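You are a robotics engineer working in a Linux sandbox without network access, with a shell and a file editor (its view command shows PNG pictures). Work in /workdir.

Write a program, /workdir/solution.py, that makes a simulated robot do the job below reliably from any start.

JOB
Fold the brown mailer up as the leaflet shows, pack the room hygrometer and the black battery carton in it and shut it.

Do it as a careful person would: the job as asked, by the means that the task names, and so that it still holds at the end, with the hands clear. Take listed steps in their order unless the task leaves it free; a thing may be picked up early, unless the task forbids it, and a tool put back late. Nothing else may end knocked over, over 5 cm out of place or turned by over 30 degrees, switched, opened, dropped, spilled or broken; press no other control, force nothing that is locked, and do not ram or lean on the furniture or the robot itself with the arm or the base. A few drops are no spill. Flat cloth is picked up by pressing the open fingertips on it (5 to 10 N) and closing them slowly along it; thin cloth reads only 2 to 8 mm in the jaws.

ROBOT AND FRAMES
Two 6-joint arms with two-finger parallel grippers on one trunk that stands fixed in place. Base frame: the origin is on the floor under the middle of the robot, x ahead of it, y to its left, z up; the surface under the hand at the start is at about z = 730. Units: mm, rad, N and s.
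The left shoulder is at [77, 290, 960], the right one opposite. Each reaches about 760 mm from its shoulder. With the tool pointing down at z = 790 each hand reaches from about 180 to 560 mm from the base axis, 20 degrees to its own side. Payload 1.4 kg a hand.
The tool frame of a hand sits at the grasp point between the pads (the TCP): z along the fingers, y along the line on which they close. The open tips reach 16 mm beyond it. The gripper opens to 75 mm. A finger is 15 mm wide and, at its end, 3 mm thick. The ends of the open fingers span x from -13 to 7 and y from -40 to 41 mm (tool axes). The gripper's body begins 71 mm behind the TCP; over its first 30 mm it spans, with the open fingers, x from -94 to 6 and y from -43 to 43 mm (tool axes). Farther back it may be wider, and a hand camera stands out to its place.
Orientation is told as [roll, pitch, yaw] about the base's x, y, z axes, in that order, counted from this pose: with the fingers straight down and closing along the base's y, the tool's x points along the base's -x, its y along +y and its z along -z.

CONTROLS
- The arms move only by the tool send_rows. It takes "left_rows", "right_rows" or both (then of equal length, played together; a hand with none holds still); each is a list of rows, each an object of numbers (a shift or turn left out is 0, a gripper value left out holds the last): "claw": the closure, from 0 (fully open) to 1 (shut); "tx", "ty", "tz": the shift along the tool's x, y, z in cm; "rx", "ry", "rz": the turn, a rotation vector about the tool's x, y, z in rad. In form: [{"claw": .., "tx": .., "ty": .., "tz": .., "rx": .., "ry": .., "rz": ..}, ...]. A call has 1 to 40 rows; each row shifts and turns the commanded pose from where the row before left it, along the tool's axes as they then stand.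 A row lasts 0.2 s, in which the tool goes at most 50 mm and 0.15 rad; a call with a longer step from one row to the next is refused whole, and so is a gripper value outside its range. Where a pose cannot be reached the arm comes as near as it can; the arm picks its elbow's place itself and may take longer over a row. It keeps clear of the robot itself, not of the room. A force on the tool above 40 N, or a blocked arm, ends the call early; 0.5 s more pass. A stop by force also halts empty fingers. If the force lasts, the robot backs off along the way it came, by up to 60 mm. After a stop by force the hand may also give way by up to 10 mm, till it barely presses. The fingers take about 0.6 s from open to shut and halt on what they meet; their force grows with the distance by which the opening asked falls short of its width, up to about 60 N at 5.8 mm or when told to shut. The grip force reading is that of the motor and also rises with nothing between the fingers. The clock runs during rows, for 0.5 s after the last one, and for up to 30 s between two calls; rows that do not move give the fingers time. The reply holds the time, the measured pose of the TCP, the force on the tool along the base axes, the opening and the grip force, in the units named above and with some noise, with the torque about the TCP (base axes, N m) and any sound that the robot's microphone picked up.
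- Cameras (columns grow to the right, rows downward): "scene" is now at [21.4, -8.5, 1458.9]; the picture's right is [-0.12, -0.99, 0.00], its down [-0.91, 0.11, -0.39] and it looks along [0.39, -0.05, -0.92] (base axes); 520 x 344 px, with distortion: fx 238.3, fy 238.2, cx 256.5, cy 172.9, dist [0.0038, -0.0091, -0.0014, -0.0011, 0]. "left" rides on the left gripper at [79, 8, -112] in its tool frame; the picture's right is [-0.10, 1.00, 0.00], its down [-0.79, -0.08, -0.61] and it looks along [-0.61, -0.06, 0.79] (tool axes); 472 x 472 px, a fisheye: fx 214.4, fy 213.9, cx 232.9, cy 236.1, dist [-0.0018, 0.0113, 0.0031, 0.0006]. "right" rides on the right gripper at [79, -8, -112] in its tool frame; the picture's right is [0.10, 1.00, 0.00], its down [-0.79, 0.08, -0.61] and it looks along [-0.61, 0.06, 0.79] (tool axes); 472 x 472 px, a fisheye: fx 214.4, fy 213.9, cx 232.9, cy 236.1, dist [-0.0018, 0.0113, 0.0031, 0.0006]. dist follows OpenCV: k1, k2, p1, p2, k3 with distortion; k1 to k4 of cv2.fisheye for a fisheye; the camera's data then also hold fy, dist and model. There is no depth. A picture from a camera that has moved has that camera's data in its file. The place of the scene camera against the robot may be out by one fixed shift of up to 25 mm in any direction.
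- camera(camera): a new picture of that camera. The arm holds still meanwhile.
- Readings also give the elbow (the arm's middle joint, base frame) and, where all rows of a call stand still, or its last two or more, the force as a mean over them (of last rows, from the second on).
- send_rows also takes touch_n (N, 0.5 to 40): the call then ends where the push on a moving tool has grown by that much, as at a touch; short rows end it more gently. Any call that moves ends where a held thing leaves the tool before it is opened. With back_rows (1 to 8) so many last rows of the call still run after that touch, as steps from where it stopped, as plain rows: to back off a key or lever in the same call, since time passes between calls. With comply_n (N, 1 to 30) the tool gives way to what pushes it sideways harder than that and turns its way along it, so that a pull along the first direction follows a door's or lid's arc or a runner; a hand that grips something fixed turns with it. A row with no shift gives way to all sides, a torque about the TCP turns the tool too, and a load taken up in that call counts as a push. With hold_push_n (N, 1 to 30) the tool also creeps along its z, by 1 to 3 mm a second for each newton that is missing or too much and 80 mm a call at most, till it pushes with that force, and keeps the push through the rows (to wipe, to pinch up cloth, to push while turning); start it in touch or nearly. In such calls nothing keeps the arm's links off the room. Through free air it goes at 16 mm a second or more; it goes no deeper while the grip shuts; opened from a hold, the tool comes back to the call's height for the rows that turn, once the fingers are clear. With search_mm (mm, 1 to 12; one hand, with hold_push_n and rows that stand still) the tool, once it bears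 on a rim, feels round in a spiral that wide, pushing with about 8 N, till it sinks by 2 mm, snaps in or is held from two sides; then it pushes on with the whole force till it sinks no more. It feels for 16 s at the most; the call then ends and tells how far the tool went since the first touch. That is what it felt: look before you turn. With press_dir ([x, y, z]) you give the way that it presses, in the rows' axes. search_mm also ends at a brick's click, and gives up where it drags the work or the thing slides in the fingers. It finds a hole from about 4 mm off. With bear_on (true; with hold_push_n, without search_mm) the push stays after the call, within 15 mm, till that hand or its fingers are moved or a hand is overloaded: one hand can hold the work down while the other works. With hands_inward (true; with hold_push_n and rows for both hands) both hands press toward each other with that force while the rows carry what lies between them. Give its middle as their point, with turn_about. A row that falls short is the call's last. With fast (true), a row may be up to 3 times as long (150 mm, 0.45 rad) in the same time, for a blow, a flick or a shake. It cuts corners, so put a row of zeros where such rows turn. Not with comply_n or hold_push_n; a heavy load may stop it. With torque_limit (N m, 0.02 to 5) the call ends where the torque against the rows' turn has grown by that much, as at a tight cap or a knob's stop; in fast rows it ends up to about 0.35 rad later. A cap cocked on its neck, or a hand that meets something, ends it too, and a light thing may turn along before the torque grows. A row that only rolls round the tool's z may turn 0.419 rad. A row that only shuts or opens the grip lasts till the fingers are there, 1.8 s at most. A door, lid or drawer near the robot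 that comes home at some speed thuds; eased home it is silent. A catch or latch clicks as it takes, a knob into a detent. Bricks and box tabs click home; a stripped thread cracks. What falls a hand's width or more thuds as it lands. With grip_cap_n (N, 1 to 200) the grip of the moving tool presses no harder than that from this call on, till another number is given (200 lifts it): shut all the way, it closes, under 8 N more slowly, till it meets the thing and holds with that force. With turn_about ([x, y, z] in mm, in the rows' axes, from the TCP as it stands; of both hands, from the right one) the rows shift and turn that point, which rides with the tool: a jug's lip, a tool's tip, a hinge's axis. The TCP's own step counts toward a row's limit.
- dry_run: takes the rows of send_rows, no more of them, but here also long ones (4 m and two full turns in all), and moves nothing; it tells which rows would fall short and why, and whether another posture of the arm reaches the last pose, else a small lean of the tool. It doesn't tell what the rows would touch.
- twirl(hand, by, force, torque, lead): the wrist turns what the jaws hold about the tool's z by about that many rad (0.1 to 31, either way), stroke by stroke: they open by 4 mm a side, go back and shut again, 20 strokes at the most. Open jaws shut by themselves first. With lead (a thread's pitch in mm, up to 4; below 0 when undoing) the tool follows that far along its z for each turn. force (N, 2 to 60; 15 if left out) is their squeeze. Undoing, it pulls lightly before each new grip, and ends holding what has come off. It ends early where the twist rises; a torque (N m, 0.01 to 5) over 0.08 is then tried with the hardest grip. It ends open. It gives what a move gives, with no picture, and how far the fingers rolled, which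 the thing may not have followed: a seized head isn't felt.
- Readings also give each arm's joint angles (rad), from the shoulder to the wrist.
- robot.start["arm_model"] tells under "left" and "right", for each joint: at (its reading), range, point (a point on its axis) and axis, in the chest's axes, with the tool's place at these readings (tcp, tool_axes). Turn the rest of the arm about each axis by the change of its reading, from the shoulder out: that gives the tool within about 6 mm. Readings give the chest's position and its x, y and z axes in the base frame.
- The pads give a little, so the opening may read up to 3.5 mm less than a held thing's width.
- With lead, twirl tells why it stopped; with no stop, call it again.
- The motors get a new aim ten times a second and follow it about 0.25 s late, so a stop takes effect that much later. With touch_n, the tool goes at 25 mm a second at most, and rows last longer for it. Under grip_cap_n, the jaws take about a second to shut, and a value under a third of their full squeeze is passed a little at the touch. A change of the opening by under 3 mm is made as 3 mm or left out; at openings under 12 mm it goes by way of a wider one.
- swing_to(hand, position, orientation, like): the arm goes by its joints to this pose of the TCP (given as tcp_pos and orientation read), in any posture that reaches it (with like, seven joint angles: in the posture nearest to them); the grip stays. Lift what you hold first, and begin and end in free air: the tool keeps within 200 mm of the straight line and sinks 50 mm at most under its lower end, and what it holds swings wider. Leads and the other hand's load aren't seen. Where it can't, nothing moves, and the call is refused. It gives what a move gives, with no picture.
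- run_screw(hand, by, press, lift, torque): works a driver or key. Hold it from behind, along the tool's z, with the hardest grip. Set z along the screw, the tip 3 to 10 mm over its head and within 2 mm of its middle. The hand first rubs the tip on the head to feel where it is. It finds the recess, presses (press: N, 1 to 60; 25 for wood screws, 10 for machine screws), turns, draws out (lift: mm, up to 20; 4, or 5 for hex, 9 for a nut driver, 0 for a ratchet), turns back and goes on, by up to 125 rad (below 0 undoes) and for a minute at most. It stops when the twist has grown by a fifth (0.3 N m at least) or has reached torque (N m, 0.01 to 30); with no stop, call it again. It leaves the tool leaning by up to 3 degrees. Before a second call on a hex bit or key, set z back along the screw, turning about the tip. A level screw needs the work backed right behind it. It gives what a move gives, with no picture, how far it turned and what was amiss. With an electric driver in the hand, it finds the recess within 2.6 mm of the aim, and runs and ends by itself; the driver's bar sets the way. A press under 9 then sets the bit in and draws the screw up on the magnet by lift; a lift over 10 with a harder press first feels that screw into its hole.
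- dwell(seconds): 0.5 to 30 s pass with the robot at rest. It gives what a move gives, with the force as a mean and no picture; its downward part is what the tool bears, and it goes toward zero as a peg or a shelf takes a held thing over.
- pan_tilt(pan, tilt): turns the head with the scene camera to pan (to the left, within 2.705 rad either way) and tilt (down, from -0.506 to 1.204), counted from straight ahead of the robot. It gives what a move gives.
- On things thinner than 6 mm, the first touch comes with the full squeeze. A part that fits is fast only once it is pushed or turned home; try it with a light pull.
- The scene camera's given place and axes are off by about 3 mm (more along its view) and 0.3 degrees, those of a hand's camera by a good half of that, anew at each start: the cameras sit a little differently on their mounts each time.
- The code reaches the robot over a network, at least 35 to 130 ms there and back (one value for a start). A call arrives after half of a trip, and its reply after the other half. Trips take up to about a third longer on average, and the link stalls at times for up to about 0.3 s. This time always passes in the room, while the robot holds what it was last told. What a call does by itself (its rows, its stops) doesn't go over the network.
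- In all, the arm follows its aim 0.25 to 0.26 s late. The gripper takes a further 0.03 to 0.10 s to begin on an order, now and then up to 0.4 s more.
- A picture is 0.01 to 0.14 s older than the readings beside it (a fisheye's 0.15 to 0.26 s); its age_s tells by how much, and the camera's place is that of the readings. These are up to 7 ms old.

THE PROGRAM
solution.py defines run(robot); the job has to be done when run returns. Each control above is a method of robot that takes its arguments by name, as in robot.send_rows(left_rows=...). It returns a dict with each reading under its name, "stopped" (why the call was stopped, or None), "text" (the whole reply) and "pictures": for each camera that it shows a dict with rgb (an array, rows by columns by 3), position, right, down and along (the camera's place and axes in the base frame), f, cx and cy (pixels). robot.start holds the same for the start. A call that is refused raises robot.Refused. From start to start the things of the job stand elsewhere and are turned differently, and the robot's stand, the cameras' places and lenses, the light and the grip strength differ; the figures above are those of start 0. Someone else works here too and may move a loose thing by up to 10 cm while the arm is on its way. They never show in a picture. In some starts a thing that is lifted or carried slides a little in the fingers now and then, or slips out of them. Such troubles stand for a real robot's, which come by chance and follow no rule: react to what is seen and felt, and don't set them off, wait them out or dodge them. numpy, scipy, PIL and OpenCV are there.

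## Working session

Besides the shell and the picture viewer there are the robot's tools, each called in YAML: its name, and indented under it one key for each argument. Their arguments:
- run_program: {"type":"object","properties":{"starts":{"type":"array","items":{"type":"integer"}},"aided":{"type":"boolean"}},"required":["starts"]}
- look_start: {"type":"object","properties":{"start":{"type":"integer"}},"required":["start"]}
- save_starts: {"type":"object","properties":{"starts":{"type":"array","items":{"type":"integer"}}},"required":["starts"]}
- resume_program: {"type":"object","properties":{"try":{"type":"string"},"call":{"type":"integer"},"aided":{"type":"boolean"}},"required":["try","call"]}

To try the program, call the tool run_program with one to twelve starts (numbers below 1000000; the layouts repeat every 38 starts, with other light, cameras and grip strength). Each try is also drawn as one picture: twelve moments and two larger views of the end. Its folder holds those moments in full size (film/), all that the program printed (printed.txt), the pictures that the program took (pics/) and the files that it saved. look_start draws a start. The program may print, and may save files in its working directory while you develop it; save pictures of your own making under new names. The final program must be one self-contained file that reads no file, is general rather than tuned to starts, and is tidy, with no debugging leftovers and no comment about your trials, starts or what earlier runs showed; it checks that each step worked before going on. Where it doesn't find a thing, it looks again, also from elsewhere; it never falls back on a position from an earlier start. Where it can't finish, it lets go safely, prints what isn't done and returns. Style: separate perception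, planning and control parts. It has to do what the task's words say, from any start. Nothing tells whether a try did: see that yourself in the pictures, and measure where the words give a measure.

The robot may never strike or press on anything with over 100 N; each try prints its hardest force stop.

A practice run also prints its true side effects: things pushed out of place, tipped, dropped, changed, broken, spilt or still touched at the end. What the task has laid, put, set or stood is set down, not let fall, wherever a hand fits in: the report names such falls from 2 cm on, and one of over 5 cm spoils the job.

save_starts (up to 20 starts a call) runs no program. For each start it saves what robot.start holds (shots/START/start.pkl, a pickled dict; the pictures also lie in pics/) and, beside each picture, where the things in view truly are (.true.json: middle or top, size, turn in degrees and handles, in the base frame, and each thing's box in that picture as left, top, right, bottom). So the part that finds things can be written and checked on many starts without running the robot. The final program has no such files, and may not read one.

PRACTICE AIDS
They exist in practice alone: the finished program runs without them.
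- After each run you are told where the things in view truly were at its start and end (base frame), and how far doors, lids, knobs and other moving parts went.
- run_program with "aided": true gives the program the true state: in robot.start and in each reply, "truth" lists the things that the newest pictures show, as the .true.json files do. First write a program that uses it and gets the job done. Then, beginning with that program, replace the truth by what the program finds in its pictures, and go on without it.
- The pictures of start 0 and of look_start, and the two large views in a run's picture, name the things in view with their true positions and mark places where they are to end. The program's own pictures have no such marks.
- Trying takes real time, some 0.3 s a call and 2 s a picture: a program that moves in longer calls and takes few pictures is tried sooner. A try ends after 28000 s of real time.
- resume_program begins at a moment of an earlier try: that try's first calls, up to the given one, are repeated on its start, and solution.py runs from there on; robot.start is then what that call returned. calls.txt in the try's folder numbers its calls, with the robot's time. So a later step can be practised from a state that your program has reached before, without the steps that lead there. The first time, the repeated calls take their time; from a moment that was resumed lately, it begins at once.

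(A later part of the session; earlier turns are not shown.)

```bash
cd /workdir; cat src/d_plan.py
```

```text
from c_find import *

# ============================================================================================
# Planning: hand poses in the box frame, and where on the table the box should lie
# ============================================================================================

OPEN = 75.0
UPRIGHT = 88.5
TIP = vec(1, 0, 16)
NO_FORCE = np.zeros(3)
TRUNK_X, TRUNK_Z = 144.0, (781.0, 859.0)
HAND_BALLS = np.array([(21, 10, 22, 9), (-97, 14, -23, 11), (-102, -47, -80, 12), (-101, 37, -85, 8),
                       (-55, -57, -89, 8), (-4, -57, -74, 11), (13, 50, -52, 7), (109, 37, -104, 2),
                       (107, 3, -132, 15), (-58, -50, -170, 12), (-60, 63, -163, 18), (-120, 28, -192, 18),
                       (-44, 0, -166, 30), (-44, 0, -201, 36)], float)


class Key:
    """A keyframe: the tool's point `tip` at p with these axes, pushing with `force`, the jaws at `gap`.
    What is left out stays. The way there is straight, or by the joints with swing."""

    def __init__(self, p=None, axes=None, force=None, gap=None, tip=None, rows=None, pace=20, swing=False):
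        self.p, self.axes, self.force, self.gap, self.tip = p, axes, force, gap, tip
        self.rows, self.pace, self.swing = rows, pace, swing


def hover(p, axes, tip=TIP):
    """A pose in free air with the jaws open."""
    return Key(p, axes, NO_FORCE, OPEN, tip, swing=True)


def at(hand, u, v, z):
    """A point on this hand's side of the box."""
    return vec(-SIDE[hand] * u, v, z)


def sided(hand, yaw, out=0.0, lean_v=0.0):
    """Like tool, mirrored for the left hand; out leans the hand away from the middle of the box."""
    return tool(-SIDE[hand] * yaw, SIDE[hand] * out, lean_v)


def finger(axes, gap, toward, x=5):
    """The end of the finger that lies toward a direction, as a point of the tool."""
    return vec(x, np.sign(axes[:, 1] @ toward) * gap / 2, 16)


def turned(p, axes, pivot, rotation, force=None):
    return Key(pivot + rotation @ (p - pivot), rotation @ axes, force)


def push_on(name, folds, angle, u, v):
    """The point behind a panel at this fold angle where a fingertip pushes it, and the push's way."""
    folds = {**folds, name: angle}
    return on_panel(name, folds, u, v, -4.5), panel_frames(folds)[0][INDEX[name]][:, 2]


def front_point(u, height, angle, off=0.0):
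    return on_panel("F", {"F": angle}, u, -HALF_WIDTH - height, off)


def pinch_axes(hand, lean):
    """The jaws across the front wall's free edge, leaning toward the lid."""
    return about(-X, lean) @ sided(hand, 90, 15)


def front_grip(hand, v=-HALF_WIDTH, z=28):
    return Key(at(hand, 72, v, z), sided(hand, 90, 28), tip=TIP)


def front_press_key(hand, v, lean, gap, force=NO_FORCE, back=0):
    """The jaws across the front wall, with the inner fingertip on the bottom at v."""
    axes = pinch_axes(hand, lean)
    return Key(at(hand, 70, v, CARD) + back * about(-X, lean) @ UP, axes, force, gap, finger(axes, gap + 6, Y, 6), rows=3)


def front_ear_key(hand, folds, angle, force=0.0, height=22):
    p, way = push_on(hand[0] + "fe", folds, angle, *at(hand, EAR_U + 45, -HALF_WIDTH - height, 0)[:2])
    return Key(p, sided(hand, np.interp(angle, (0, 180), (-55, 90)), 22), force * way, tip=TIP)


def back_ear_key(hand, folds, angle, force=0.0):
    p, way = push_on(hand[0] + "be", folds, angle, *at(hand, EAR_U + 40, HALF_WIDTH + 25, 0)[:2])
    return Key(p, sided(hand, 0, np.interp(angle, (90, 170), (48, 25))), force * way, tip=TIP)


def back_ear_grip(hand, folds, lean):
    p = on_panel(hand[0] + "be", folds, *at(hand, EAR_U + 42, HALF_WIDTH + 24, 0)[:2])
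    return Key(p, sided(hand, 0, -3, lean), tip=vec(-2, 0, 6))


def side_view(hand):
    """A pose from which the hand's camera looks along the front and the back wall."""
    return hover(at(hand, 160, -20, 120), sided(hand, 90, 28))


def wall_grip(hand, v=-8.0, z=14.0):
    return Key(at(hand, 104.5, v, z), sided(hand, 0, 0, 21), tip=TIP)


def rolled_folds(hand, angle):
    """The three creases of a side wall when its inner wall has turned by this angle."""
    outer, top = np.interp(angle, (0, 50, 104), (0, 36, 90)), np.interp(angle, (0, 50, 104, 195, 270), (0, 7, 7, 95, 90))
    return {hand[0] + "o": outer, hand[0] + "t": top, hand[0] + "i": angle - outer - top}


def roll_key(hand, angle):
    """The inner finger rolls the side wall over the ears; in the end the outer finger backs it."""
    folds, name = rolled_folds(hand, angle), hand[0] + "i"
    p, way = on_panel(name, folds, *at(hand, 226, -8, 0)[:2], -1.4), panel_frames(folds)[0][INDEX[name]][:, 2]
    gap, out = np.interp(angle, (50, 110), (0, 64)), 45
    if angle >= 170:
        span = at(hand, 110, -8, 18) - p
        gap, out = min(OPEN, norm(span)), deg(np.arctan2(-span[2], abs(span[0]))) * np.interp(angle, (235, 265), (1, 0))
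    force = np.interp(angle, (0, 100, 125, 180, 240), (1, 2, 4, 5, 0))
    return Key(p, sided(hand, 0, out, 21), force * way, gap, vec(0, -SIDE[hand] * gap / 2, 16), rows=3)


def set_down_key(hand, out, z):
    return Key(at(hand, 40, -7, z), sided(hand, 90, out, 6), tip=TIP)


def lid_grip(hand, folds):
    return Key(on_panel("L", folds, *at(hand, 72, 241, 0)[:2]), sided(hand, 90, 45), tip=TIP)


def wing_key(hand, folds, angle, force=0.0):
    p, way = push_on(hand[0] + "w", folds, angle, *at(hand, WING_U + 42, 214, 0)[:2])
    axes = sided(hand, np.interp(angle, (0, 60, 170), (70, 60, 0)), np.interp(angle, (0, 90, 170), (45, 40, 15)),
                 np.interp(angle, (60, 160), (0, 48)))
    return Key(p, axes, force * way, tip=TIP)


def wing_grip(hand, folds):
    p = on_panel(hand[0] + "w", folds, *at(hand, WING_U + 24, 178, 0)[:2])
    return Key(p, sided(hand, 0, 0, 64), tip=TIP)


def wing_hover(hand, folds, aside=0):
    key = wing_grip(hand, folds)
    return hover(key.p - 50 * key.axes[:, 2] + at(hand, aside, 0, 15), key.axes)


def tuck_point(lid, tuck, u, out, off=-CARD / 2):
    """A point on the tuck flap, so far out from its crease; the lid's angle counts from upright."""
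    return on_panel("T", {"B": 90, "L": lid, "T": tuck}, u, HALF_WIDTH + WALL + LID + out, off)


def crease_key(hand, lid, tuck, gap=0.0):
    """The tuck flap in the jaws, turned about its crease."""
    p = tuck_point(lid, tuck, -60 * SIDE[hand], 30, 0)
    return Key(p, about(X, lid + tuck) @ sided(hand, 90, 48), gap=gap, tip=vec(5, 0, 16))


def wedge_key(hand, lid, tuck, lean, slack=0.0, force=0.0):
    """One fingertip on the tuck flap; the other is `slack` behind the lid."""
    upright, p = sided(hand, 90, np.interp(lid, (20, 70), (45, 25))), tuck_point(lid, tuck, 0, 40)
    across, behind = about(X, lean) @ Y, about(X, lid) @ Y
    gap = min(OPEN, (tuck_point(lid, 0, 0, 0) - p) @ behind / (across @ behind) + slack)
    return Key(p, about(X, lean) @ upright, -force * UP, gap, finger(upright, gap, -Y), rows=2)


def outline_points(names, step=15):
    """Points along the outlines of these panels as they lie flat."""
    outlines = [np.array(PANELS[name][1], float) for name in names]
    return np.concatenate([np.linspace(a, b, int(norm(b - a) / step) + 2)
                           for outline in outlines for a, b in zip(outline, np.roll(outline, 1, 0))])


def placed(points, place):
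    return points @ flat_turn(place[2]).T + place[:2]


BLANK = outline_points(NAMES)
SIDE_WALLS = outline_points(["base", "lo", "li", "ro", "ri"])
BOX_AND_WINGS = np.r_[outline_points(["base"]), [(-152, HALF_WIDTH), (152, HALF_WIDTH)]]


def hand_balls(hand, tcp, axes):
    return tcp + HAND_BALLS[:, :3] @ (axes * vec(1, SIDE[hand], 1)).T, HAND_BALLS[:, 3]


def ease(belief, place, hand, key):
    """How far a pose is from the arm's limits and from the trunk, in mm, with the box at this place."""
    box = about(UP, place[2])
    axes = box @ key.axes
    tcp = vec(*place[:2], TABLE_Z) + box @ key.p - axes @ key.tip
    q = solve_joints(hand, tcp, axes)
    q = None if q is None else belief.joints_for(hand, tcp, axes, q)
    if q is None:
        return -100.0
    centres, radii = hand_balls(hand, *chain(hand, q)[:2])
    ahead, past = centres[:, 0] - TRUNK_X, np.maximum(centres[:, 2] - TRUNK_Z[1], TRUNK_Z[0] - centres[:, 2])
    trunk = np.hypot(np.maximum(ahead, 0), np.maximum(past, 0)) + np.minimum(np.maximum(ahead, past), 0) - radii
    return min(200 * joint_margin(q), trunk.min())


class Needs:
    """What a step asks of the box's place: poses within easy reach, room around the footprint,
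    and the table under the points that are pressed on."""

    def __init__(self, poses, footprint, pressed, room=20.0, skew=45):
        self.poses, self.footprint, self.pressed, self.room = poses, footprint, np.array(pressed, float), room
        self.yaws = range(-90 - skew, -89 + skew, 5)

    def table_cost(self, table, place, least_room=-np.inf):
        room = max(table.room(placed(self.footprint, place)).min(), least_room)
        overhang = table.edge + 12 - placed(self.pressed, place)[:, 0].min()
        return 12 * max(0, 1 - room / self.room) + 1.5 * max(0, 4 - room) + 2 * max(0, overhang)

    def reach_cost(self, belief, place):
        least = min(ease(belief, place, hand, key) for hand, key in self.poses)
        return 0.6 * max(0, 30 - least) + 3 * max(0, 10 - least)

    def cost_here(self, table, belief):
        """The flat blank fits where it lies already, however tightly."""
        least_room = 12 if self.footprint is BLANK else -np.inf
        return self.table_cost(table, belief.place, least_room) + self.reach_cost(belief, belief.place)

    def best_place(self, table, belief):
        """The cost and the place (x, y, yaw) of the best choice; near and square places are preferred."""
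        here, choices = belief.place, []
        for place in (vec(x, y, yaw) for x in range(280, 450, 10) for y in range(-140, 141, 20) for yaw in self.yaws):
            effort = 0.02 * norm(place[:2] - here[:2]) + 0.04 * abs(wrapped(place[2] - here[2])) + 0.1 * abs(place[2] + 90)
            choices.append((effort + self.table_cost(table, place), place))
        best = np.inf, here
        for cost, place in sorted(choices, key=lambda choice: choice[0]):
            if cost >= best[0]:
                break
            best = min(best, (cost + self.reach_cost(belief, place), place), key=lambda choice: choice[0])
        return best


def stroke_toward(table, here, goal):
    """How far one drag takes the blank: it turns by 40 degrees at most, along the clearest way."""
    spin = wrapped(goal[2] - here[2])
    share = min(1, 40 / max(abs(spin), 1))
    end = here + share * vec(*(goal - here)[:2], spin)

    def cost(shift):
        rooms = [table.room(placed(BLANK, here + t * (end + shift - here))).min() for t in (0.25, 0.5, 0.75, 1)]
        return 0.05 * norm(shift) + sum(max(0, 15 - room) for room in rooms)

    shifts = [vec(x, y, 0) for x in range(-60, 61, 20) for y in range(-80, 81, 20)]
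    return end if share == 1 else end + min(shifts, key=cost)


BASE_CORNERS = [(u, v) for u in (-HALF_LENGTH, HALF_LENGTH) for v in (-HALF_WIDTH, HALF_WIDTH)]
EARS_IN = dict(lfe=90, rfe=90, lbe=90, rbe=90)


def pinch_needs(hand):
    start, end = pinch_axes(hand, -4), pinch_axes(hand, 40)
    poses = [Key(at(hand, 70, -144, 10), start, tip=finger(start, OPEN, -Y)),
             Key(front_point(70 * -SIDE[hand], 51, 133), end, tip=TIP), front_grip(hand, -76, 60),
             front_press_key(hand, -26, 42, 56)]
    return Needs([(hand, key) for key in poses], BLANK, [at(hand, 70, -144, 0)[:2]])


def ear_needs(hand):
    poses = [(OTHER[hand], front_grip(OTHER[hand], -76, 60)), (hand, front_ear_key(hand, {"F": 90}, -20)),
             (hand, back_ear_key(hand, {}, 25)), (hand, back_ear_key(hand, {}, 168))]
    return Needs(poses, BLANK, BASE_CORNERS)


def raise_needs():
    poses = []
    for hand in SIDE:
        grip = back_ear_grip(hand, EARS_IN, 4)
        raised = turned(grip.p, grip.axes, HALF_WIDTH * Y, about(X, 42))
        poses += [(hand, grip), (hand, Key(raised.p, raised.axes, tip=grip.tip))]
    return Needs(poses, BLANK, BASE_CORNERS)


def roll_needs():
    poses = [(hand, key) for hand in SIDE for key in (wall_grip(hand), *(roll_key(hand, a) for a in (20, 120, 200)))]
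    return Needs(poses, np.r_[SIDE_WALLS, [(-90, 220), (90, 220)]], BASE_CORNERS, skew=10)


def shut_needs():
    folds = {"B": 90}
    poses = [(hand, key) for hand in SIDE for key in (
        wall_grip(hand), set_down_key(hand, 10, 100), lid_grip(hand, folds), wing_key(hand, folds, -25), wing_key(hand, folds, 170))]
    poses += [("left", wing_hover("left", {"B": 90, "lw": 90})), ("right", crease_key("right", 2, 76)),
              ("right", wedge_key("right", 0, 30, 0, OPEN)), ("right", wedge_key("right", 75, 120, 49))]
    return Needs(poses, BOX_AND_WINGS, BASE_CORNERS, room=80.0, skew=10)


def grasp_axes(hand, yaw, out):
    return about(UP, yaw + 90 * SIDE[hand]) @ sided(hand, 90, out)


def grasp_choice(belief, hand, item, spot):
    """For an item at spot (u, v, yaw): the tool's turn against it, its outward lean and the width gripped."""
    choices = []
    for spin in (0, 90, 180, 270):
        width = item.size[spin % 180 // 90]
        for out in (10, 0, 20, 30) if width < OPEN - 12 else ():
            axes = grasp_axes(hand, spot[2] + spin, out)
            keys = [Key(vec(*spot[:2], z), axes, tip=TIP) for z in (0, 70)]
            least = min(ease(belief, belief.place, hand, key) for key in keys)
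            centres, radii = hand_balls(hand, keys[0].p - axes @ TIP, axes)
            room = (norm(centres[:, None, :2] - BOX_AND_WINGS[-2:], axis=2) - radii[:, None]).min()
            choices.append((min(least, 40) + min(room, 25) - 0.4 * abs(out - 10) - 0.8 * width, spin, out, width))
    return max(choices)[1:]


def lies_inside(item, spot):
    """Whether an item at spot (u, v, yaw) lies in the box, clear of where the wings and the tuck flap go."""
    corners = placed(np.array([(a, b) for a in (-0.5, 0.5) for b in (-0.5, 0.5)]) * item.size[:2], spot)
    return bool((np.abs(corners - vec(0, 6)) < vec(92, 64)).all())
```

```bash
cd /workdir; cat src/e_control.py
```

```text
from d_plan import *

# ============================================================================================
# Control: keyframes in the box frame, played on soft joints
# ============================================================================================

JOINT_STIFFNESS = vec(78, 75, 75, 15, 13, 10)
PARKED = {hand: vec(270, 480 * side, 970) for hand, side in SIDE.items()}


class Trouble(Exception):
    """A step did not go as planned."""


def joint_play(points):
    """The dead band of each joint; the shoulder's grows with the lever of the arm's weight."""
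    return vec(0.003, 0.003 + norm((points[4] - points[1])[:2]) / 22000, 0.012, 0.011, 0.010, 0.010)


class Arm:
    """What one arm has been told. Its command leads the wanted joint angles by the bend that the
    wanted force causes and by the friction's dead band."""

    def __init__(self, hand, reply):
        self.hand, self.gap, self.tip = hand, OPEN, TIP
        self.restart(*read_pose(reply, hand))

    def restart(self, p, axes):
        self.command = p, axes
        self.q = self.wanted = self.loaded = solve_joints(self.hand, p, axes)
        self.drift, self.bias, self.force = np.zeros(6), np.zeros(6), NO_FORCE

    def lead(self, q, force, tip):
        p, axes, points, joints = chain(self.hand, q)
        loaded = q + self.bias + np.cross(joints, p + axes @ tip - points) @ force / 1000 / JOINT_STIFFNESS
        self.drift = np.clip(self.drift + (loaded - self.loaded) / 0.002, -1, 1)
        self.wanted, self.loaded, self.force, self.tip = q, loaded, force, tip
        return chain(self.hand, np.clip(loaded + self.drift * joint_play(points), JOINT_LOW + 0.01, JOINT_HIGH - 0.01))[:2]

    def rows_needed(self, p, axes):
        return max(norm(p - self.command[0]) / 49, norm(rotvec_of(self.command[1].T @ axes)) / 0.147)

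    def rows_to(self, p, axes, gap, count):
        start, start_axes = self.command
        spin, rows = rotvec_of(start_axes.T @ axes) / count, []
        for k in range(count):
            shift = (start_axes @ turn(spin * k)).T @ (p - start) / count / 10
            rows.append(dict(zip(("tx", "ty", "tz", "rx", "ry", "rz", "claw"), map(float, [*shift, *spin, np.clip(1 - gap / OPEN, 0, 1)]))))
        self.command, self.gap = (p, axes), gap
        return rows


class Rig:
    """The robot, with what is believed about it and about the box."""

    def __init__(self, robot):
        self.robot, self.reply, self.belief = robot, robot.start, Belief()
        self.arms = {hand: Arm(hand, robot.start) for hand in SIDE}
        self.clicks, self.strength, self.overview, self.first_place = 0, 0.0, None, None
        self.laden = None

    def in_box(self, hand, q, tip):
        p, axes = self.belief.true_pose(hand, q)
        return self.belief.axes.T @ (p + axes @ tip - self.belief.origin), self.belief.axes.T @ axes

    def where(self, hand, tip=None):
        arm = self.arms[hand]
        return self.in_box(hand, arm.q, arm.tip if tip is None else tip)

    def aim(self, hand, tip=None):
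        arm = self.arms[hand]
        return self.in_box(hand, arm.wanted, arm.tip if tip is None else tip)

    def gap(self, hand):
        return self.reply[hand + "_finger_gap"]

    def squeeze(self, hand):
        return self.reply[hand + "_finger_force"]

    def force(self, hand):
        """The force that the hand has been told to push with."""
        return self.belief.axes.T @ self.arms[hand].force

    def torque(self, hand):
        return self.belief.axes.T @ self.reply[hand + "_wrist_torque"]

    def joints(self, hand, p, axes, tip=TIP):
        axes = self.belief.axes @ axes
        return self.belief.joints_for(hand, self.belief.origin + self.belief.axes @ p - axes @ tip, axes,
                                      self.arms[hand].wanted)

    def joints_near(self, hand, p, axes, tip, q):
        """Joint angles within the limits that bring the tip to p, with the tool a little tilted."""
        def miss(q):
            there, turned_axes = self.in_box(hand, q, tip)
            return np.r_[there - p, 30 * rotvec_of(axes.T @ turned_axes)]

        low, high = JOINT_LOW + 0.03, JOINT_HIGH - 0.03
        best = least_squares(miss, np.clip(q, low, high), bounds=(low, high), max_nfev=25)
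        if norm(best.fun[:3]) > 4 or norm(best.fun[3:]) > 30 * rad(20):
            raise Trouble(f"the {hand} hand cannot reach far enough")
        return best.x

    def reaches(self, hand, key, margin=0.04):
        tip = self.arms[hand].tip if key.tip is None else key.tip
        return bool(joint_margin(self.joints(hand, key.p, key.axes, tip)) > margin)

    def plan(self, hand, keys):
        """One state of the arm for each row: joints, force, tip and gap."""
        arm, states = self.arms[hand], []
        q, force, tip, gap = arm.wanted, arm.force, arm.tip, arm.gap

        def reach(p, axes):
            joints = self.joints(hand, p, axes, tip)
            return joints if joint_margin(joints) > 0.03 else self.joints_near(hand, p, axes, tip, q if joints is None else joints)

        for key in keys:
            tip = tip if key.tip is None else vec(*key.tip)
            p, axes = self.in_box(hand, q, tip)
            shift = np.zeros(3) if key.p is None else vec(*key.p) - p
            spin = np.zeros(3) if key.axes is None else rotvec_of(axes.T @ key.axes)
            push = np.zeros(3) if key.force is None else self.belief.axes @ vec(*key.force) - force
            widen = 0 if key.gap is None else key.gap - gap
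            stride = reach(p + shift, axes @ turn(spin)) - q
            count = key.rows or int(np.ceil(max(0.1, norm(shift) / (35 if key.swing else key.pace), norm(spin) / 0.12,
                                                norm(push) / 5, np.abs(stride).max() / 0.12)))
            for t in np.arange(1, count + 1) / count:
                joints = q + stride * t if key.swing else reach(p + shift * t, axes @ turn(spin * t))
                states.append((joints, force + push * t, tip, gap + widen * t))
            q, force, gap = q + stride, force + push, gap + widen
        return states

    def play(self, keys, rest=1, carrying=False, **options):
        """Plays keyframes for one or both hands, then rests for some rows. Card that slides in the
        jaws ends a call early; unless something is being carried, the rest is then played on."""
        plans = {hand: self.plan(hand, keys[hand]) for hand in keys}
        for hand in keys:
            if any(key.swing for key in keys[hand]):
                self.arms[hand].bias, self.belief.residue[hand] = np.zeros(6), np.zeros(6)
        k, length = 0, max(map(len, plans.values())) + rest
        while k < length:
            rows, played = {hand: [] for hand in plans}, []
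            while k < length and len(played) < 32:
                states = {hand: plan[min(k, len(plan) - 1)] for hand, plan in plans.items()}
                goals = {hand: self.arms[hand].lead(*states[hand][:3]) for hand in plans}
                count = int(np.ceil(max(0.1, *(self.arms[hand].rows_needed(*goals[hand]) for hand in plans))))
                for hand in plans:
                    rows[hand] += self.arms[hand].rows_to(*goals[hand], states[hand][3], count)
                k += 1
                played += [k] * count
            stop = self.send(rows, options)
            if not stop:
                continue
            for hand, arm in self.arms.items():
                if hand in keys or self.reply["stopped"]:
                    arm.command = read_pose(self.reply, hand)
            if carrying or "left the tool" not in stop:
                for hand in keys:
                    self.arms[hand].restart(*read_pose(self.reply, hand))
                raise Trouble(stop)
            k, options = min(played[int(re.search(r"\d+", stop).group()) - 1], length - 1), {}
            plans = {hand: plans.get(hand) or self.plan(hand, [Key()]) for hand in SIDE}

    def send(self, rows, options):
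        """Returns why the rows were cut short, if they were."""
        self.read(self.robot.send_rows(**{hand + "_rows": rows[hand] for hand in rows}, **options))
        return self.reply["stopped"] or ("a pose was out of reach" if "out of reach" in self.reply["text"] else None)

    def read(self, reply):
        self.reply = reply
        self.clicks += len(re.findall(r"heard:.*click", reply["text"]))
        self.strength = max(self.strength, *map(self.squeeze, SIDE))
        for hand, arm in self.arms.items():
            q = solve_joints(hand, *read_pose(reply, hand))
            arm.q = arm.wanted if q is None else q

    def move(self, hand, *keys, **options):
        self.play({hand: keys}, **options)

    def trim(self, hand, *keys, **options):
        """Moves on from rest in free air, making up for what the arm now lags."""
        arm = self.arms[hand]
        arm.bias = arm.bias + 0.7 * np.clip(arm.wanted - arm.q, -0.02, 0.02)
        self.move(hand, *(keys or [Key()]), **options)

    def follow(self, hand, key, **options):
        """Like trim, under load: it also makes up for what the load bends the arm."""
        arm = self.arms[hand]
        arm.bias = np.clip(arm.bias + 0.8 * (arm.wanted - arm.q), -0.16, 0.16)
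        self.move(hand, key, **options)

    def park(self, *hands):
        """Swings hands out to the sides, where they hide nothing and are in nobody's way."""
        box, keys = self.belief.axes, {}
        for hand in hands:
            p, axes = self.aim(hand, TIP)
            aside = Key(at(hand, 250, min(p[1], -10), max(p[2], 110)), axes, tip=TIP)
            keys[hand] = [hover(box.T @ (PARKED[hand] - self.belief.origin), box.T @ TOOL_DOWN)]
            if self.belief.folds["B"] > 30 and abs(p[0]) < 250 and self.reaches(hand, aside):
                keys[hand].insert(0, aside)
        self.play(keys)

    def home(self, hand):
        """Parks a hand by the robot's own swing, which also tells where its command stands."""
        self.read(self.robot.swing_to(hand=hand, position=PARKED[hand].tolist(), orientation=[0, 0, 0]))
        self.arms[hand].restart(*(read_pose(self.reply, hand) if self.reply["stopped"] else (PARKED[hand], TOOL_DOWN)))

    def picture(self, name):
        return self.robot.camera(camera=name)["pictures"][name]

    def view(self, name, picture):
        if name not in SIDE:
            return View(picture)
        tcp, axes = read_pose(self.reply, name)
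        mount = self.belief.mount
        if mount[name] is None and self.gap(name) > OPEN - 0.6:
            mount[name] = mount_offset(picture, tcp, axes)
        return View(picture, tcp, 0.0 if mount[name] is None else axes @ mount[name])

    def look(self, name, guesses=({},), picture=None, places=None):
        """Updates the belief from a picture, trying each guess at the folds and at the box's place."""
        view = self.view(name, picture or self.picture(name))
        q = self.arms[name].q if name in SIDE else None
        noise = 0.3 if q is None else 1 + norm(self.arms[name].force) / 10
        return self.belief.update(name, view, q, noise, guesses, places or [self.belief.place])

    def see(self, hand, guesses=({},)):
        """Looks with a hand's camera; where the box is not as believed, searches ever farther."""
        picture = self.picture(hand)
        if self.look(hand, guesses, picture):
            return
        self.belief.disturb(12, 4)
        if not self.look(hand, guesses, picture):
            self.search(guesses)
            self.look(hand, guesses, picture)

    def search(self, guesses=({},)):
        """Finds the box again with the scene camera."""
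        picture, here = self.picture("scene"), self.belief.place
        self.belief.disturb(20, 7)
        around = [here + vec(x, y, yaw) for x in range(-100, 101, 50) for y in range(-100, 101, 50) for yaw in (-15, 0, 15)]
        if not (self.look("scene", guesses, picture) or self.look("scene", guesses[:1], picture, around)):
            raise Trouble("the mailer was not found")

    def approach(self, hand, key, *before, guesses=({},)):
        """Swings to a pose in free air and looks from there; follows the box if it has been moved."""
        for _ in range(3):
            self.move(hand, *before, key)
            self.see(hand, guesses)
            if norm(self.where(hand)[0] - key.p) < 20:
                return
            before = ()

    def top_view(self, name, picture, corner, cell, shape):
        if name in SIDE:
            view, error = self.view(name, picture), self.belief.arm_error(name, self.arms[name].q)
        else:
            view, error = View(picture), self.belief.mean[self.belief.ERROR[name]]
        return TopView(view.placed(vec(0, 0, 0, *error)), view.rgb, corner, cell, shape)

    def table(self):
        top = self.top_view("scene", self.overview, *WHOLE_TABLE)
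        return Table(top, placed(BLANK, self.first_place))
```

```bash
cd /workdir; sed -n 1,330p src/f_steps.py
```

```text
from e_control import *

# ============================================================================================
# Control: the single moves of the job
# ============================================================================================


def grip(rig, hand, thinnest=0.6, thickest=4.5):
    """Shuts the jaws with their full force and checks that they hold card."""
    for attempt in range(4):
        if rig.gap(hand) < thickest and rig.squeeze(hand) > 0.8 * rig.strength:
            break
        if attempt % 2:
            rig.move(hand, Key(gap=thickest + 5, rows=2))
        elif rig.gap(hand) < thickest:
            rig.move(hand, Key(gap=0), grip_cap_n=25)
        rig.move(hand, Key(gap=0), rest=3, grip_cap_n=200)
    if not thinnest < rig.gap(hand) < thickest:
        raise Trouble(f"the {hand} hand missed its grip")


def let_go(rig, hand, by=70, gap=40):
    p, axes = rig.aim(hand)
    rig.move(hand, Key(force=NO_FORCE), Key(gap=gap, rows=3), Key(p - axes[:, 2] * by), Key(gap=OPEN, rows=2),
             grip_cap_n=200)


def withdraw(rig, hand):
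    """Frees a hand from wherever it is and parks it, by whichever moves work."""
    def release():
        if rig.laden == hand and rig.gap(hand) > 30:
            p = rig.aim(hand, TIP)[0]
            clear = set_down_key(hand, 0, p[2]).p if abs(p[0]) < HALF_LENGTH else at(hand, max(190, abs(p[0])), *p[1:])
            rig.move(hand, Key(clear, tip=TIP))
            set_down(rig, hand, clear)
        let_go(rig, hand, 60, min(OPEN, rig.gap(hand) + 20))

    def rise():
        p = rig.aim(hand, TIP)[0]
        rig.move(hand, Key(p + max(20, 110 - p[2]) * UP, force=NO_FORCE, tip=TIP))

    away = norm(read_pose(rig.reply, hand)[0] - PARKED[hand]) > 60
    for step in [release, rise, lambda: rig.park(hand)] * int(away) + [lambda: rig.home(hand)]:
        try:
            step()
        except (Trouble, rig.robot.Refused):
            continue
    rig.laden = None if rig.laden == hand else rig.laden


def fold_choices(name):
    """The ways in which a fold may lie; a side wall counts as one."""
    if name[1:] != "o":
        return [{name: angle} for angle in (0, 15, 32, 50, 70, 89)]
    states = (0, 0, 0), (20, 5, 5), (45, 20, 20), (50, 48, 50), (70, 60, 70), (90, 82, 98)
    return [dict(zip((name, name[0] + "t", name[0] + "i"), angles)) for angles in states]


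def overlook(rig, hand, x, y):
    """Holds a hand's camera high over a spot of the table."""
    box = rig.belief.axes
    rig.move(hand, hover(box.T @ (vec(x, y, 940) - rig.belief.origin), box.T @ TOOL_DOWN, np.zeros(3)), rest=2)


def take_stock(rig, names):
    """Finds the box again and measures these folds afresh, from above."""
    def doubt(name):
        rig.belief.expect(8, **{fold: rig.belief.folds[fold] for fold in fold_choices(name)[0]})

    for name in names:
        doubt(name)
    rig.search()
    for hand, side in SIDE.items():
        overlook(rig, hand, 300, np.clip(rig.belief.place[1] + 110 * side, -200, 200))
        picture = rig.picture(hand)
        for name in names:
            if name[0] != OTHER[hand][0]:
                doubt(name)
                rig.look(hand, [{}, *fold_choices(name)], picture)
        rig.park(hand)


def measure(rig, hand, name, *angles):
    """The angle of a fold, which should lie near one of these."""
    rig.belief.expect(7, **{name: angles[0]})
    rig.see(hand, [{name: angle} for angle in angles])
    return rig.belief.folds[name]


def motion_to(belief, place):
    """The shift in the box frame and the degrees of turn that take the box to a place."""
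    return belief.axes.T @ vec(*(place - belief.place)[:2], 0), wrapped(place[2] - belief.place[2])


def drag(rig, place):
    """Slides the flat blank to a place under the shut fingertips of both hands."""
    belief = rig.belief
    shift, spin = motion_to(belief, place)
    square = belief.axes.T @ about(UP, -90)
    middle = square @ Y * np.clip(370 - (belief.place[0] + place[0]) / 2, -30, 40)
    spots = {hand: middle + about(UP, -spin / 2) @ square @ at(hand, 112, 0, CARD) for hand in SIDE}
    if belief.folds["F"] > 4:
        spots = {hand: np.maximum(spot, vec(-np.inf, -35, 0)) for hand, spot in spots.items()}
    for _ in range(3):
        rig.play({hand: [hover(spots[hand] + 70 * UP, square @ sided(hand, 60, 14, 8))] for hand in SIDE})
        before = belief.place
        for hand in SIDE:
            rig.see(hand)
        if norm(belief.place - before) < 25:
            break
    shift, spin = motion_to(belief, place)
    rig.play({hand: [Key(spots[hand] + 8 * UP, gap=0), Key(spots[hand], rows=2), Key(force=-5 * UP)] for hand in SIDE})
    shares = np.linspace(0, 1, int(max(2, norm(shift) / 15, abs(spin) / 5)) + 1)
    paths = {hand: [about(UP, spin * t) @ rig.where(hand)[0] + shift * t for t in shares] for hand in SIDE}
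    rig.play({hand: [Key(b, force=3.6 * unit(b - a) - 5 * UP, rows=1) for a, b in zip(path, path[1:])]
              for hand, path in paths.items()}, rest=2)
    for _ in range(3):
        lags = {hand: (paths[hand][-1] - rig.where(hand)[0]) * vec(1, 1, 0) for hand in SIDE}
        if max(map(norm, lags.values())) > 4:
            rig.play({hand: [Key(rig.aim(hand)[0] + lag, pace=8)] for hand, lag in lags.items()}, rest=2)
    ends = {hand: rig.where(hand)[0] * vec(1, 1, 0) for hand in SIDE}
    rig.play({hand: [Key(end + CARD * UP, force=-3 * UP, rows=2), Key(end + 70 * UP, force=NO_FORCE), Key(gap=OPEN, rows=2)]
              for hand, end in ends.items()})
    belief.move_to(place, 10, 5)
    for hand in SIDE:
        rig.see(hand)


def carry(rig, hands, place):
    """Slides the box that these hands hold to a place."""
    (shift, spin), keys = motion_to(rig.belief, place), {}
    shares = np.linspace(0, 1, int(max(norm(shift) / 10, abs(spin) / 3)) + 2)[1:]
    for hand in hands:
        p, axes = rig.aim(hand)
        way = [Key(about(UP, spin * t) @ p + shift * t, about(UP, spin * t) @ axes, rows=1) for t in shares]
        keys[hand] = [Key(force=NO_FORCE, rows=2), *way, Key(force=rig.force(hand), rows=2)]
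    rig.play(keys, rest=2)
    rig.belief.move_to(place, 6, 3)
    rig.see(hands[0])


def pinch_front(rig, hand):
    """One fingertip pins the blank at the front crease; the other takes the front wall's free edge
    and levers it up. The first time this only sets the crease; then the wall is gripped and raised."""
    u, angle, lean = -70 * SIDE[hand], rig.belief.folds["F"], -4
    edge, axes = front_point(u, WALL, angle) * vec(1, 1, 0), pinch_axes(hand, lean)
    gap = WALL * np.cos(rad(angle)) + 5

    def inner(gap):
        return finger(axes, gap, Y, 6)

    rig.approach(hand, hover(edge - 14 * Y + 30 * UP, axes, finger(axes, OPEN, -Y, 6)))
    rig.trim(hand, Key(edge - 8 * Y + 12 * UP, gap=gap, tip=finger(axes, gap, -Y, 6)))
    rig.move(hand, Key(edge - 8 * Y, rows=2), Key(force=-6 * UP, rows=2), Key(edge + 9 * Y, force=5 * Y - 6 * UP, rows=4),
             Key(force=5 * Y - 22 * UP), Key(force=-22 * UP, rows=1))
    while lean < 3 and rig.torque(hand)[0] < -0.1:
        lean += 0.6
        rig.move(hand, Key(axes=pinch_axes(hand, lean)))
    rig.move(hand, Key(gap=0, rows=1), grip_cap_n=7)
    tip, leaning = inner(rig.gap(hand)), pinch_axes(hand, lean + 42)
    pivot = rig.aim(hand, tip)[0]
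    rig.move(hand, Key(pivot, pinch_axes(hand, lean + 3), tip=tip, rows=2), rest=0)
    rig.move(hand, Key(pivot, pinch_axes(hand, lean + 10), rows=3), rest=0, grip_cap_n=17)
    rig.move(hand, Key(pivot, leaning, -18 * UP), rest=0)
    if angle < 9:
        rig.move(hand, Key(pivot, force=-12 * UP, gap=OPEN, tip=inner(OPEN), rows=2), Key(pivot + 20 * UP, force=NO_FORCE),
                 Key(pivot + 45 * UP, pinch_axes(hand, 5)), grip_cap_n=200)
        rig.belief.disturb(12, 2)
        return measure(rig, hand, "F", 12, 0, 24)
    depth = WALL * np.sin(rad(angle)) - 1

    def closing(gap):
        p = front_point(pivot[0], WALL - np.hypot(gap, depth), lean + 45 + deg(np.arctan2(depth, gap)), CARD / 2)
        return Key(p, leaning, -7 * UP, gap, inner(gap), rows=2)

    rig.move(hand, Key(force=-10 * UP, gap=54, tip=inner(54), rows=2))
    rig.move(hand, *map(closing, (42, 30, 20, 12, 6, 0)), rest=8, grip_cap_n=200)
    rig.move(hand, Key(front_point(u, WALL - depth, 105), pinch_axes(hand, 15)),
             Key(front_point(u, WALL - depth, 85), pinch_axes(hand, 0), -2 * UP), Key(gap=50, rows=2),
             Key(front_point(u, 85, 90), force=NO_FORCE), Key(gap=OPEN, rows=1))
    rig.belief.disturb(12, 3)
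    return measure(rig, hand, "F", 70, 50, 30, 10)


def hold_front(rig, hand):
    v = front_point(0, WALL / 2, rig.belief.folds["F"])[1]
    above = front_grip(hand, v, 95)
    rig.approach(hand, hover(above.p, above.axes))
    rig.trim(hand, Key(front_grip(hand, v).p, gap=60))
    rig.move(hand, Key(front_grip(hand).p, gap=0, rows=5), rest=3, grip_cap_n=200)
    grip(rig, hand)
    rig.move(hand, Key(force=-8 * UP))
    rig.belief.expect(4, F=89)
    rig.belief.disturb(3, 1)


def leave_front(rig, hand):
    p = rig.aim(hand)[0]
    rig.move(hand, Key(force=NO_FORCE), Key(p - 8 * Y, gap=50, rows=3), Key(p - 10 * Y + 70 * UP), Key(gap=OPEN, rows=1))
    rig.belief.disturb(4, 1)
    measure(rig, hand, "F", 78, 70, 86)


def press_front(rig, hand):
    """One fingertip pins the bottom while the other bends the front wall in as far as it goes."""
    edge = front_point(0, WALL, rig.belief.folds["F"])
    v = min(-24, edge[1] + 74 - 0.27 * edge[2])

    def key(*how, back=0):
        return front_press_key(hand, v, *how, back=back)

    above = key(15, OPEN, back=55)
    rig.approach(hand, hover(above.p, above.axes, above.tip))
    rig.trim(hand, key(15, OPEN, back=8), key(15, OPEN), key(15, OPEN, -16 * UP), key(30, 68, -18 * UP),
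             key(42, 56, 2 * Y - 20 * UP), key(42, 40, 4 * Y - 20 * UP), key(42, 28, 5 * Y - 20 * UP),
             key(42, 0.42 * (v + HALF_WIDTH) - 3, 6 * Y - 20 * UP), rest=8)
    rig.move(hand, key(42, 40, 2 * Y - 16 * UP), key(25, 70, -12 * UP), key(10, OPEN, -8 * UP), key(10, OPEN), key(5, OPEN, back=80))
    rig.belief.disturb(5, 2)
    return measure(rig, hand, "F", 78, 70, 86)


def tilted(rig, hand, angle, force):
    """The held box tilted about its bottom edge on this hand's side."""
    return turned(*rig.aim(hand), at(hand, HALF_LENGTH, 0, 0), about(-SIDE[hand] * Y, angle), -force * UP)


def reach_under(rig, hand, u, v, axes):
    """The other hand tilts the box while this hand's shut fingers slip under a flap, up to (u, v)."""
    holder = OTHER[hand]
    rig.approach(hand, hover(at(hand, u + 45, v, 55), axes))
    rig.trim(hand, Key(at(hand, u + 50, v, 45), gap=0, rows=3))
    level = Key(*rig.aim(holder), rig.force(holder))
    rig.move(hand, Key(at(hand, u + 55, v, 22)), rest=0)
    rig.move(holder, tilted(rig, holder, 9, 3), rest=2)
    rig.move(hand, Key(at(hand, u + 30, v, 13)), Key(at(hand, u, v, 11)), rest=2)
    rig.move(holder, level)


def fold_front_ear(rig, hand):
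    name, folds = hand[0] + "fe", rig.belief.folds
    first = min(folds[name], 90) - 20
    above = front_ear_key(hand, folds, first, height=110)
    rig.approach(hand, hover(above.p, above.axes))
    folds = rig.belief.folds
    rig.move(hand, Key(front_ear_key(hand, folds, first).p, gap=0))
    rig.move(hand, *(front_ear_key(hand, folds, angle, 1) for angle in np.linspace(first + 20, 168, 9)), rest=2)
    rig.move(hand, *(front_ear_key(hand, folds, angle) for angle in (142, 116, 90, 64)))
    rig.move(hand, Key(rig.aim(hand)[0] + at(hand, 15, 0, 80)), Key(gap=OPEN, rows=2))
    return measure(rig, hand, name, 90, 60, 30, 0)


def fold_back_ear(rig, hand):
    """Folds the ear while the back wall still lies flat."""
    name, folds = hand[0] + "be", rig.belief.folds
    start = back_ear_key(hand, folds, max(25, folds[name] - 20))
    if folds[name] < 30:
        reach_under(rig, hand, 143, HALF_WIDTH + 25, start.axes)
    else:
        rig.approach(hand, hover(start.p + at(hand, 45, 0, 40), start.axes))
        rig.trim(hand, Key(start.p + at(hand, 30, 0, 0), gap=0))
    rig.move(hand, start, *(back_ear_key(hand, folds, angle, 1.5) for angle in np.linspace(max(25, folds[name]), 168, 8)),
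             back_ear_key(hand, folds, 168, 3), rest=2)
    rig.move(hand, *(back_ear_key(hand, folds, angle) for angle in (140, 115, 90, 65)), Key(at(hand, 135, 90, 100)),
             Key(gap=OPEN, rows=2))
    return measure(rig, hand, name, 88, 60, 30, 0)


def hold_back_ear(rig, hand):
    def above(lean):
        key = back_ear_grip(hand, rig.belief.folds, lean)
        return hover(key.p + 42 * UP, key.axes, key.tip)

    leans = max(-12, rig.belief.folds["B"] - 55) + np.arange(0, 30, 2)
    lean = next((lean for lean in leans if rig.reaches(hand, above(lean), 0.1)), leans[-1])
    rig.approach(hand, above(lean))
    folds, name = rig.belief.folds, hand[0] + "be"
    rig.trim(hand, Key(back_ear_grip(hand, folds, lean).p, gap=50),
             Key(back_ear_grip(hand, {**folds, name: 90}, lean).p, gap=10, rows=4))
    grip(rig, hand)
    rig.move(hand, Key(force=-8 * UP))
    rig.belief.expect(4, **{name: 91})


def turn_back(rig, hand):
    """Raises the back wall by its held ear, as far toward the front wall's angle as the arm can go."""
    angle, last, keys = rig.belief.folds["B"], rig.belief.folds["F"], []
    for goal in np.linspace(angle, last, int(abs(last - angle) / 5) + 2)[1:]:
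        key = back_key(rig, hand, goal)
        key.tip = rig.arms[hand].tip
        if goal > angle + 50 or ease(rig.belief, rig.belief.place, hand, key) < 10:
            break
        keys.append((goal, key))
    if not keys:
        raise Trouble("the back wall is out of reach")
    rig.move(hand, *(key for _, key in keys), rest=2)
    rig.belief.expect(4, B=keys[-1][0])
    rig.belief.disturb(5, 2)


def back_key(rig, hand, angle):
    """The hand that holds a back ear, once it has turned the back wall to this angle."""
    return turned(*rig.aim(hand), HALF_WIDTH * Y, about(X, angle - rig.belief.folds["B"]))


def look_along(rig, hand, guesses=({},)):
    rig.approach(hand, side_view(hand), Key(side_view(hand).p, tip=TIP, pace=35), guesses=guesses)


def match_back(rig, hand):
    """Gives the held back wall the lean of the front wall, watched by the other hand's camera."""
    rig.belief.expect(3, F=rig.belief.folds["F"])
    look_along(rig, OTHER[hand])
    for _ in range(2):
        angle = rig.belief.folds["F"]
        if abs(angle - rig.belief.folds["B"]) > 2.5:
            rig.move(hand, back_key(rig, hand, angle), rest=2)
            measure(rig, OTHER[hand], "B", angle)


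def clamp_ears(rig, hand):
    """Takes both ears of one side in one grip and draws them down till the front and the back wall
    stand upright. The other hand can then let the back wall go."""
    holder, axes = OTHER[hand], sided(hand, 0, 0, 22)
    match_back(rig, holder)
    rig.approach(hand, hover(at(hand, 105, 0, 18) - 85 * axes[:, 2], axes))
    drop = 60 * rad(UPRIGHT - rig.belief.folds["F"])
    rig.trim(hand, Key(at(hand, 105, 0, 8 + drop), gap=30), rest=2)
    rig.trim(hand, Key(gap=0), rest=6, grip_cap_n=12)
    low, upright = rig.where(hand)[0] - drop * UP, back_key(rig, holder, UPRIGHT)
    rig.play({hand: [Key(low, force=-5 * UP, rows=4)], holder: [Key(upright.p, upright.axes, rows=4)]}, rest=2)
```

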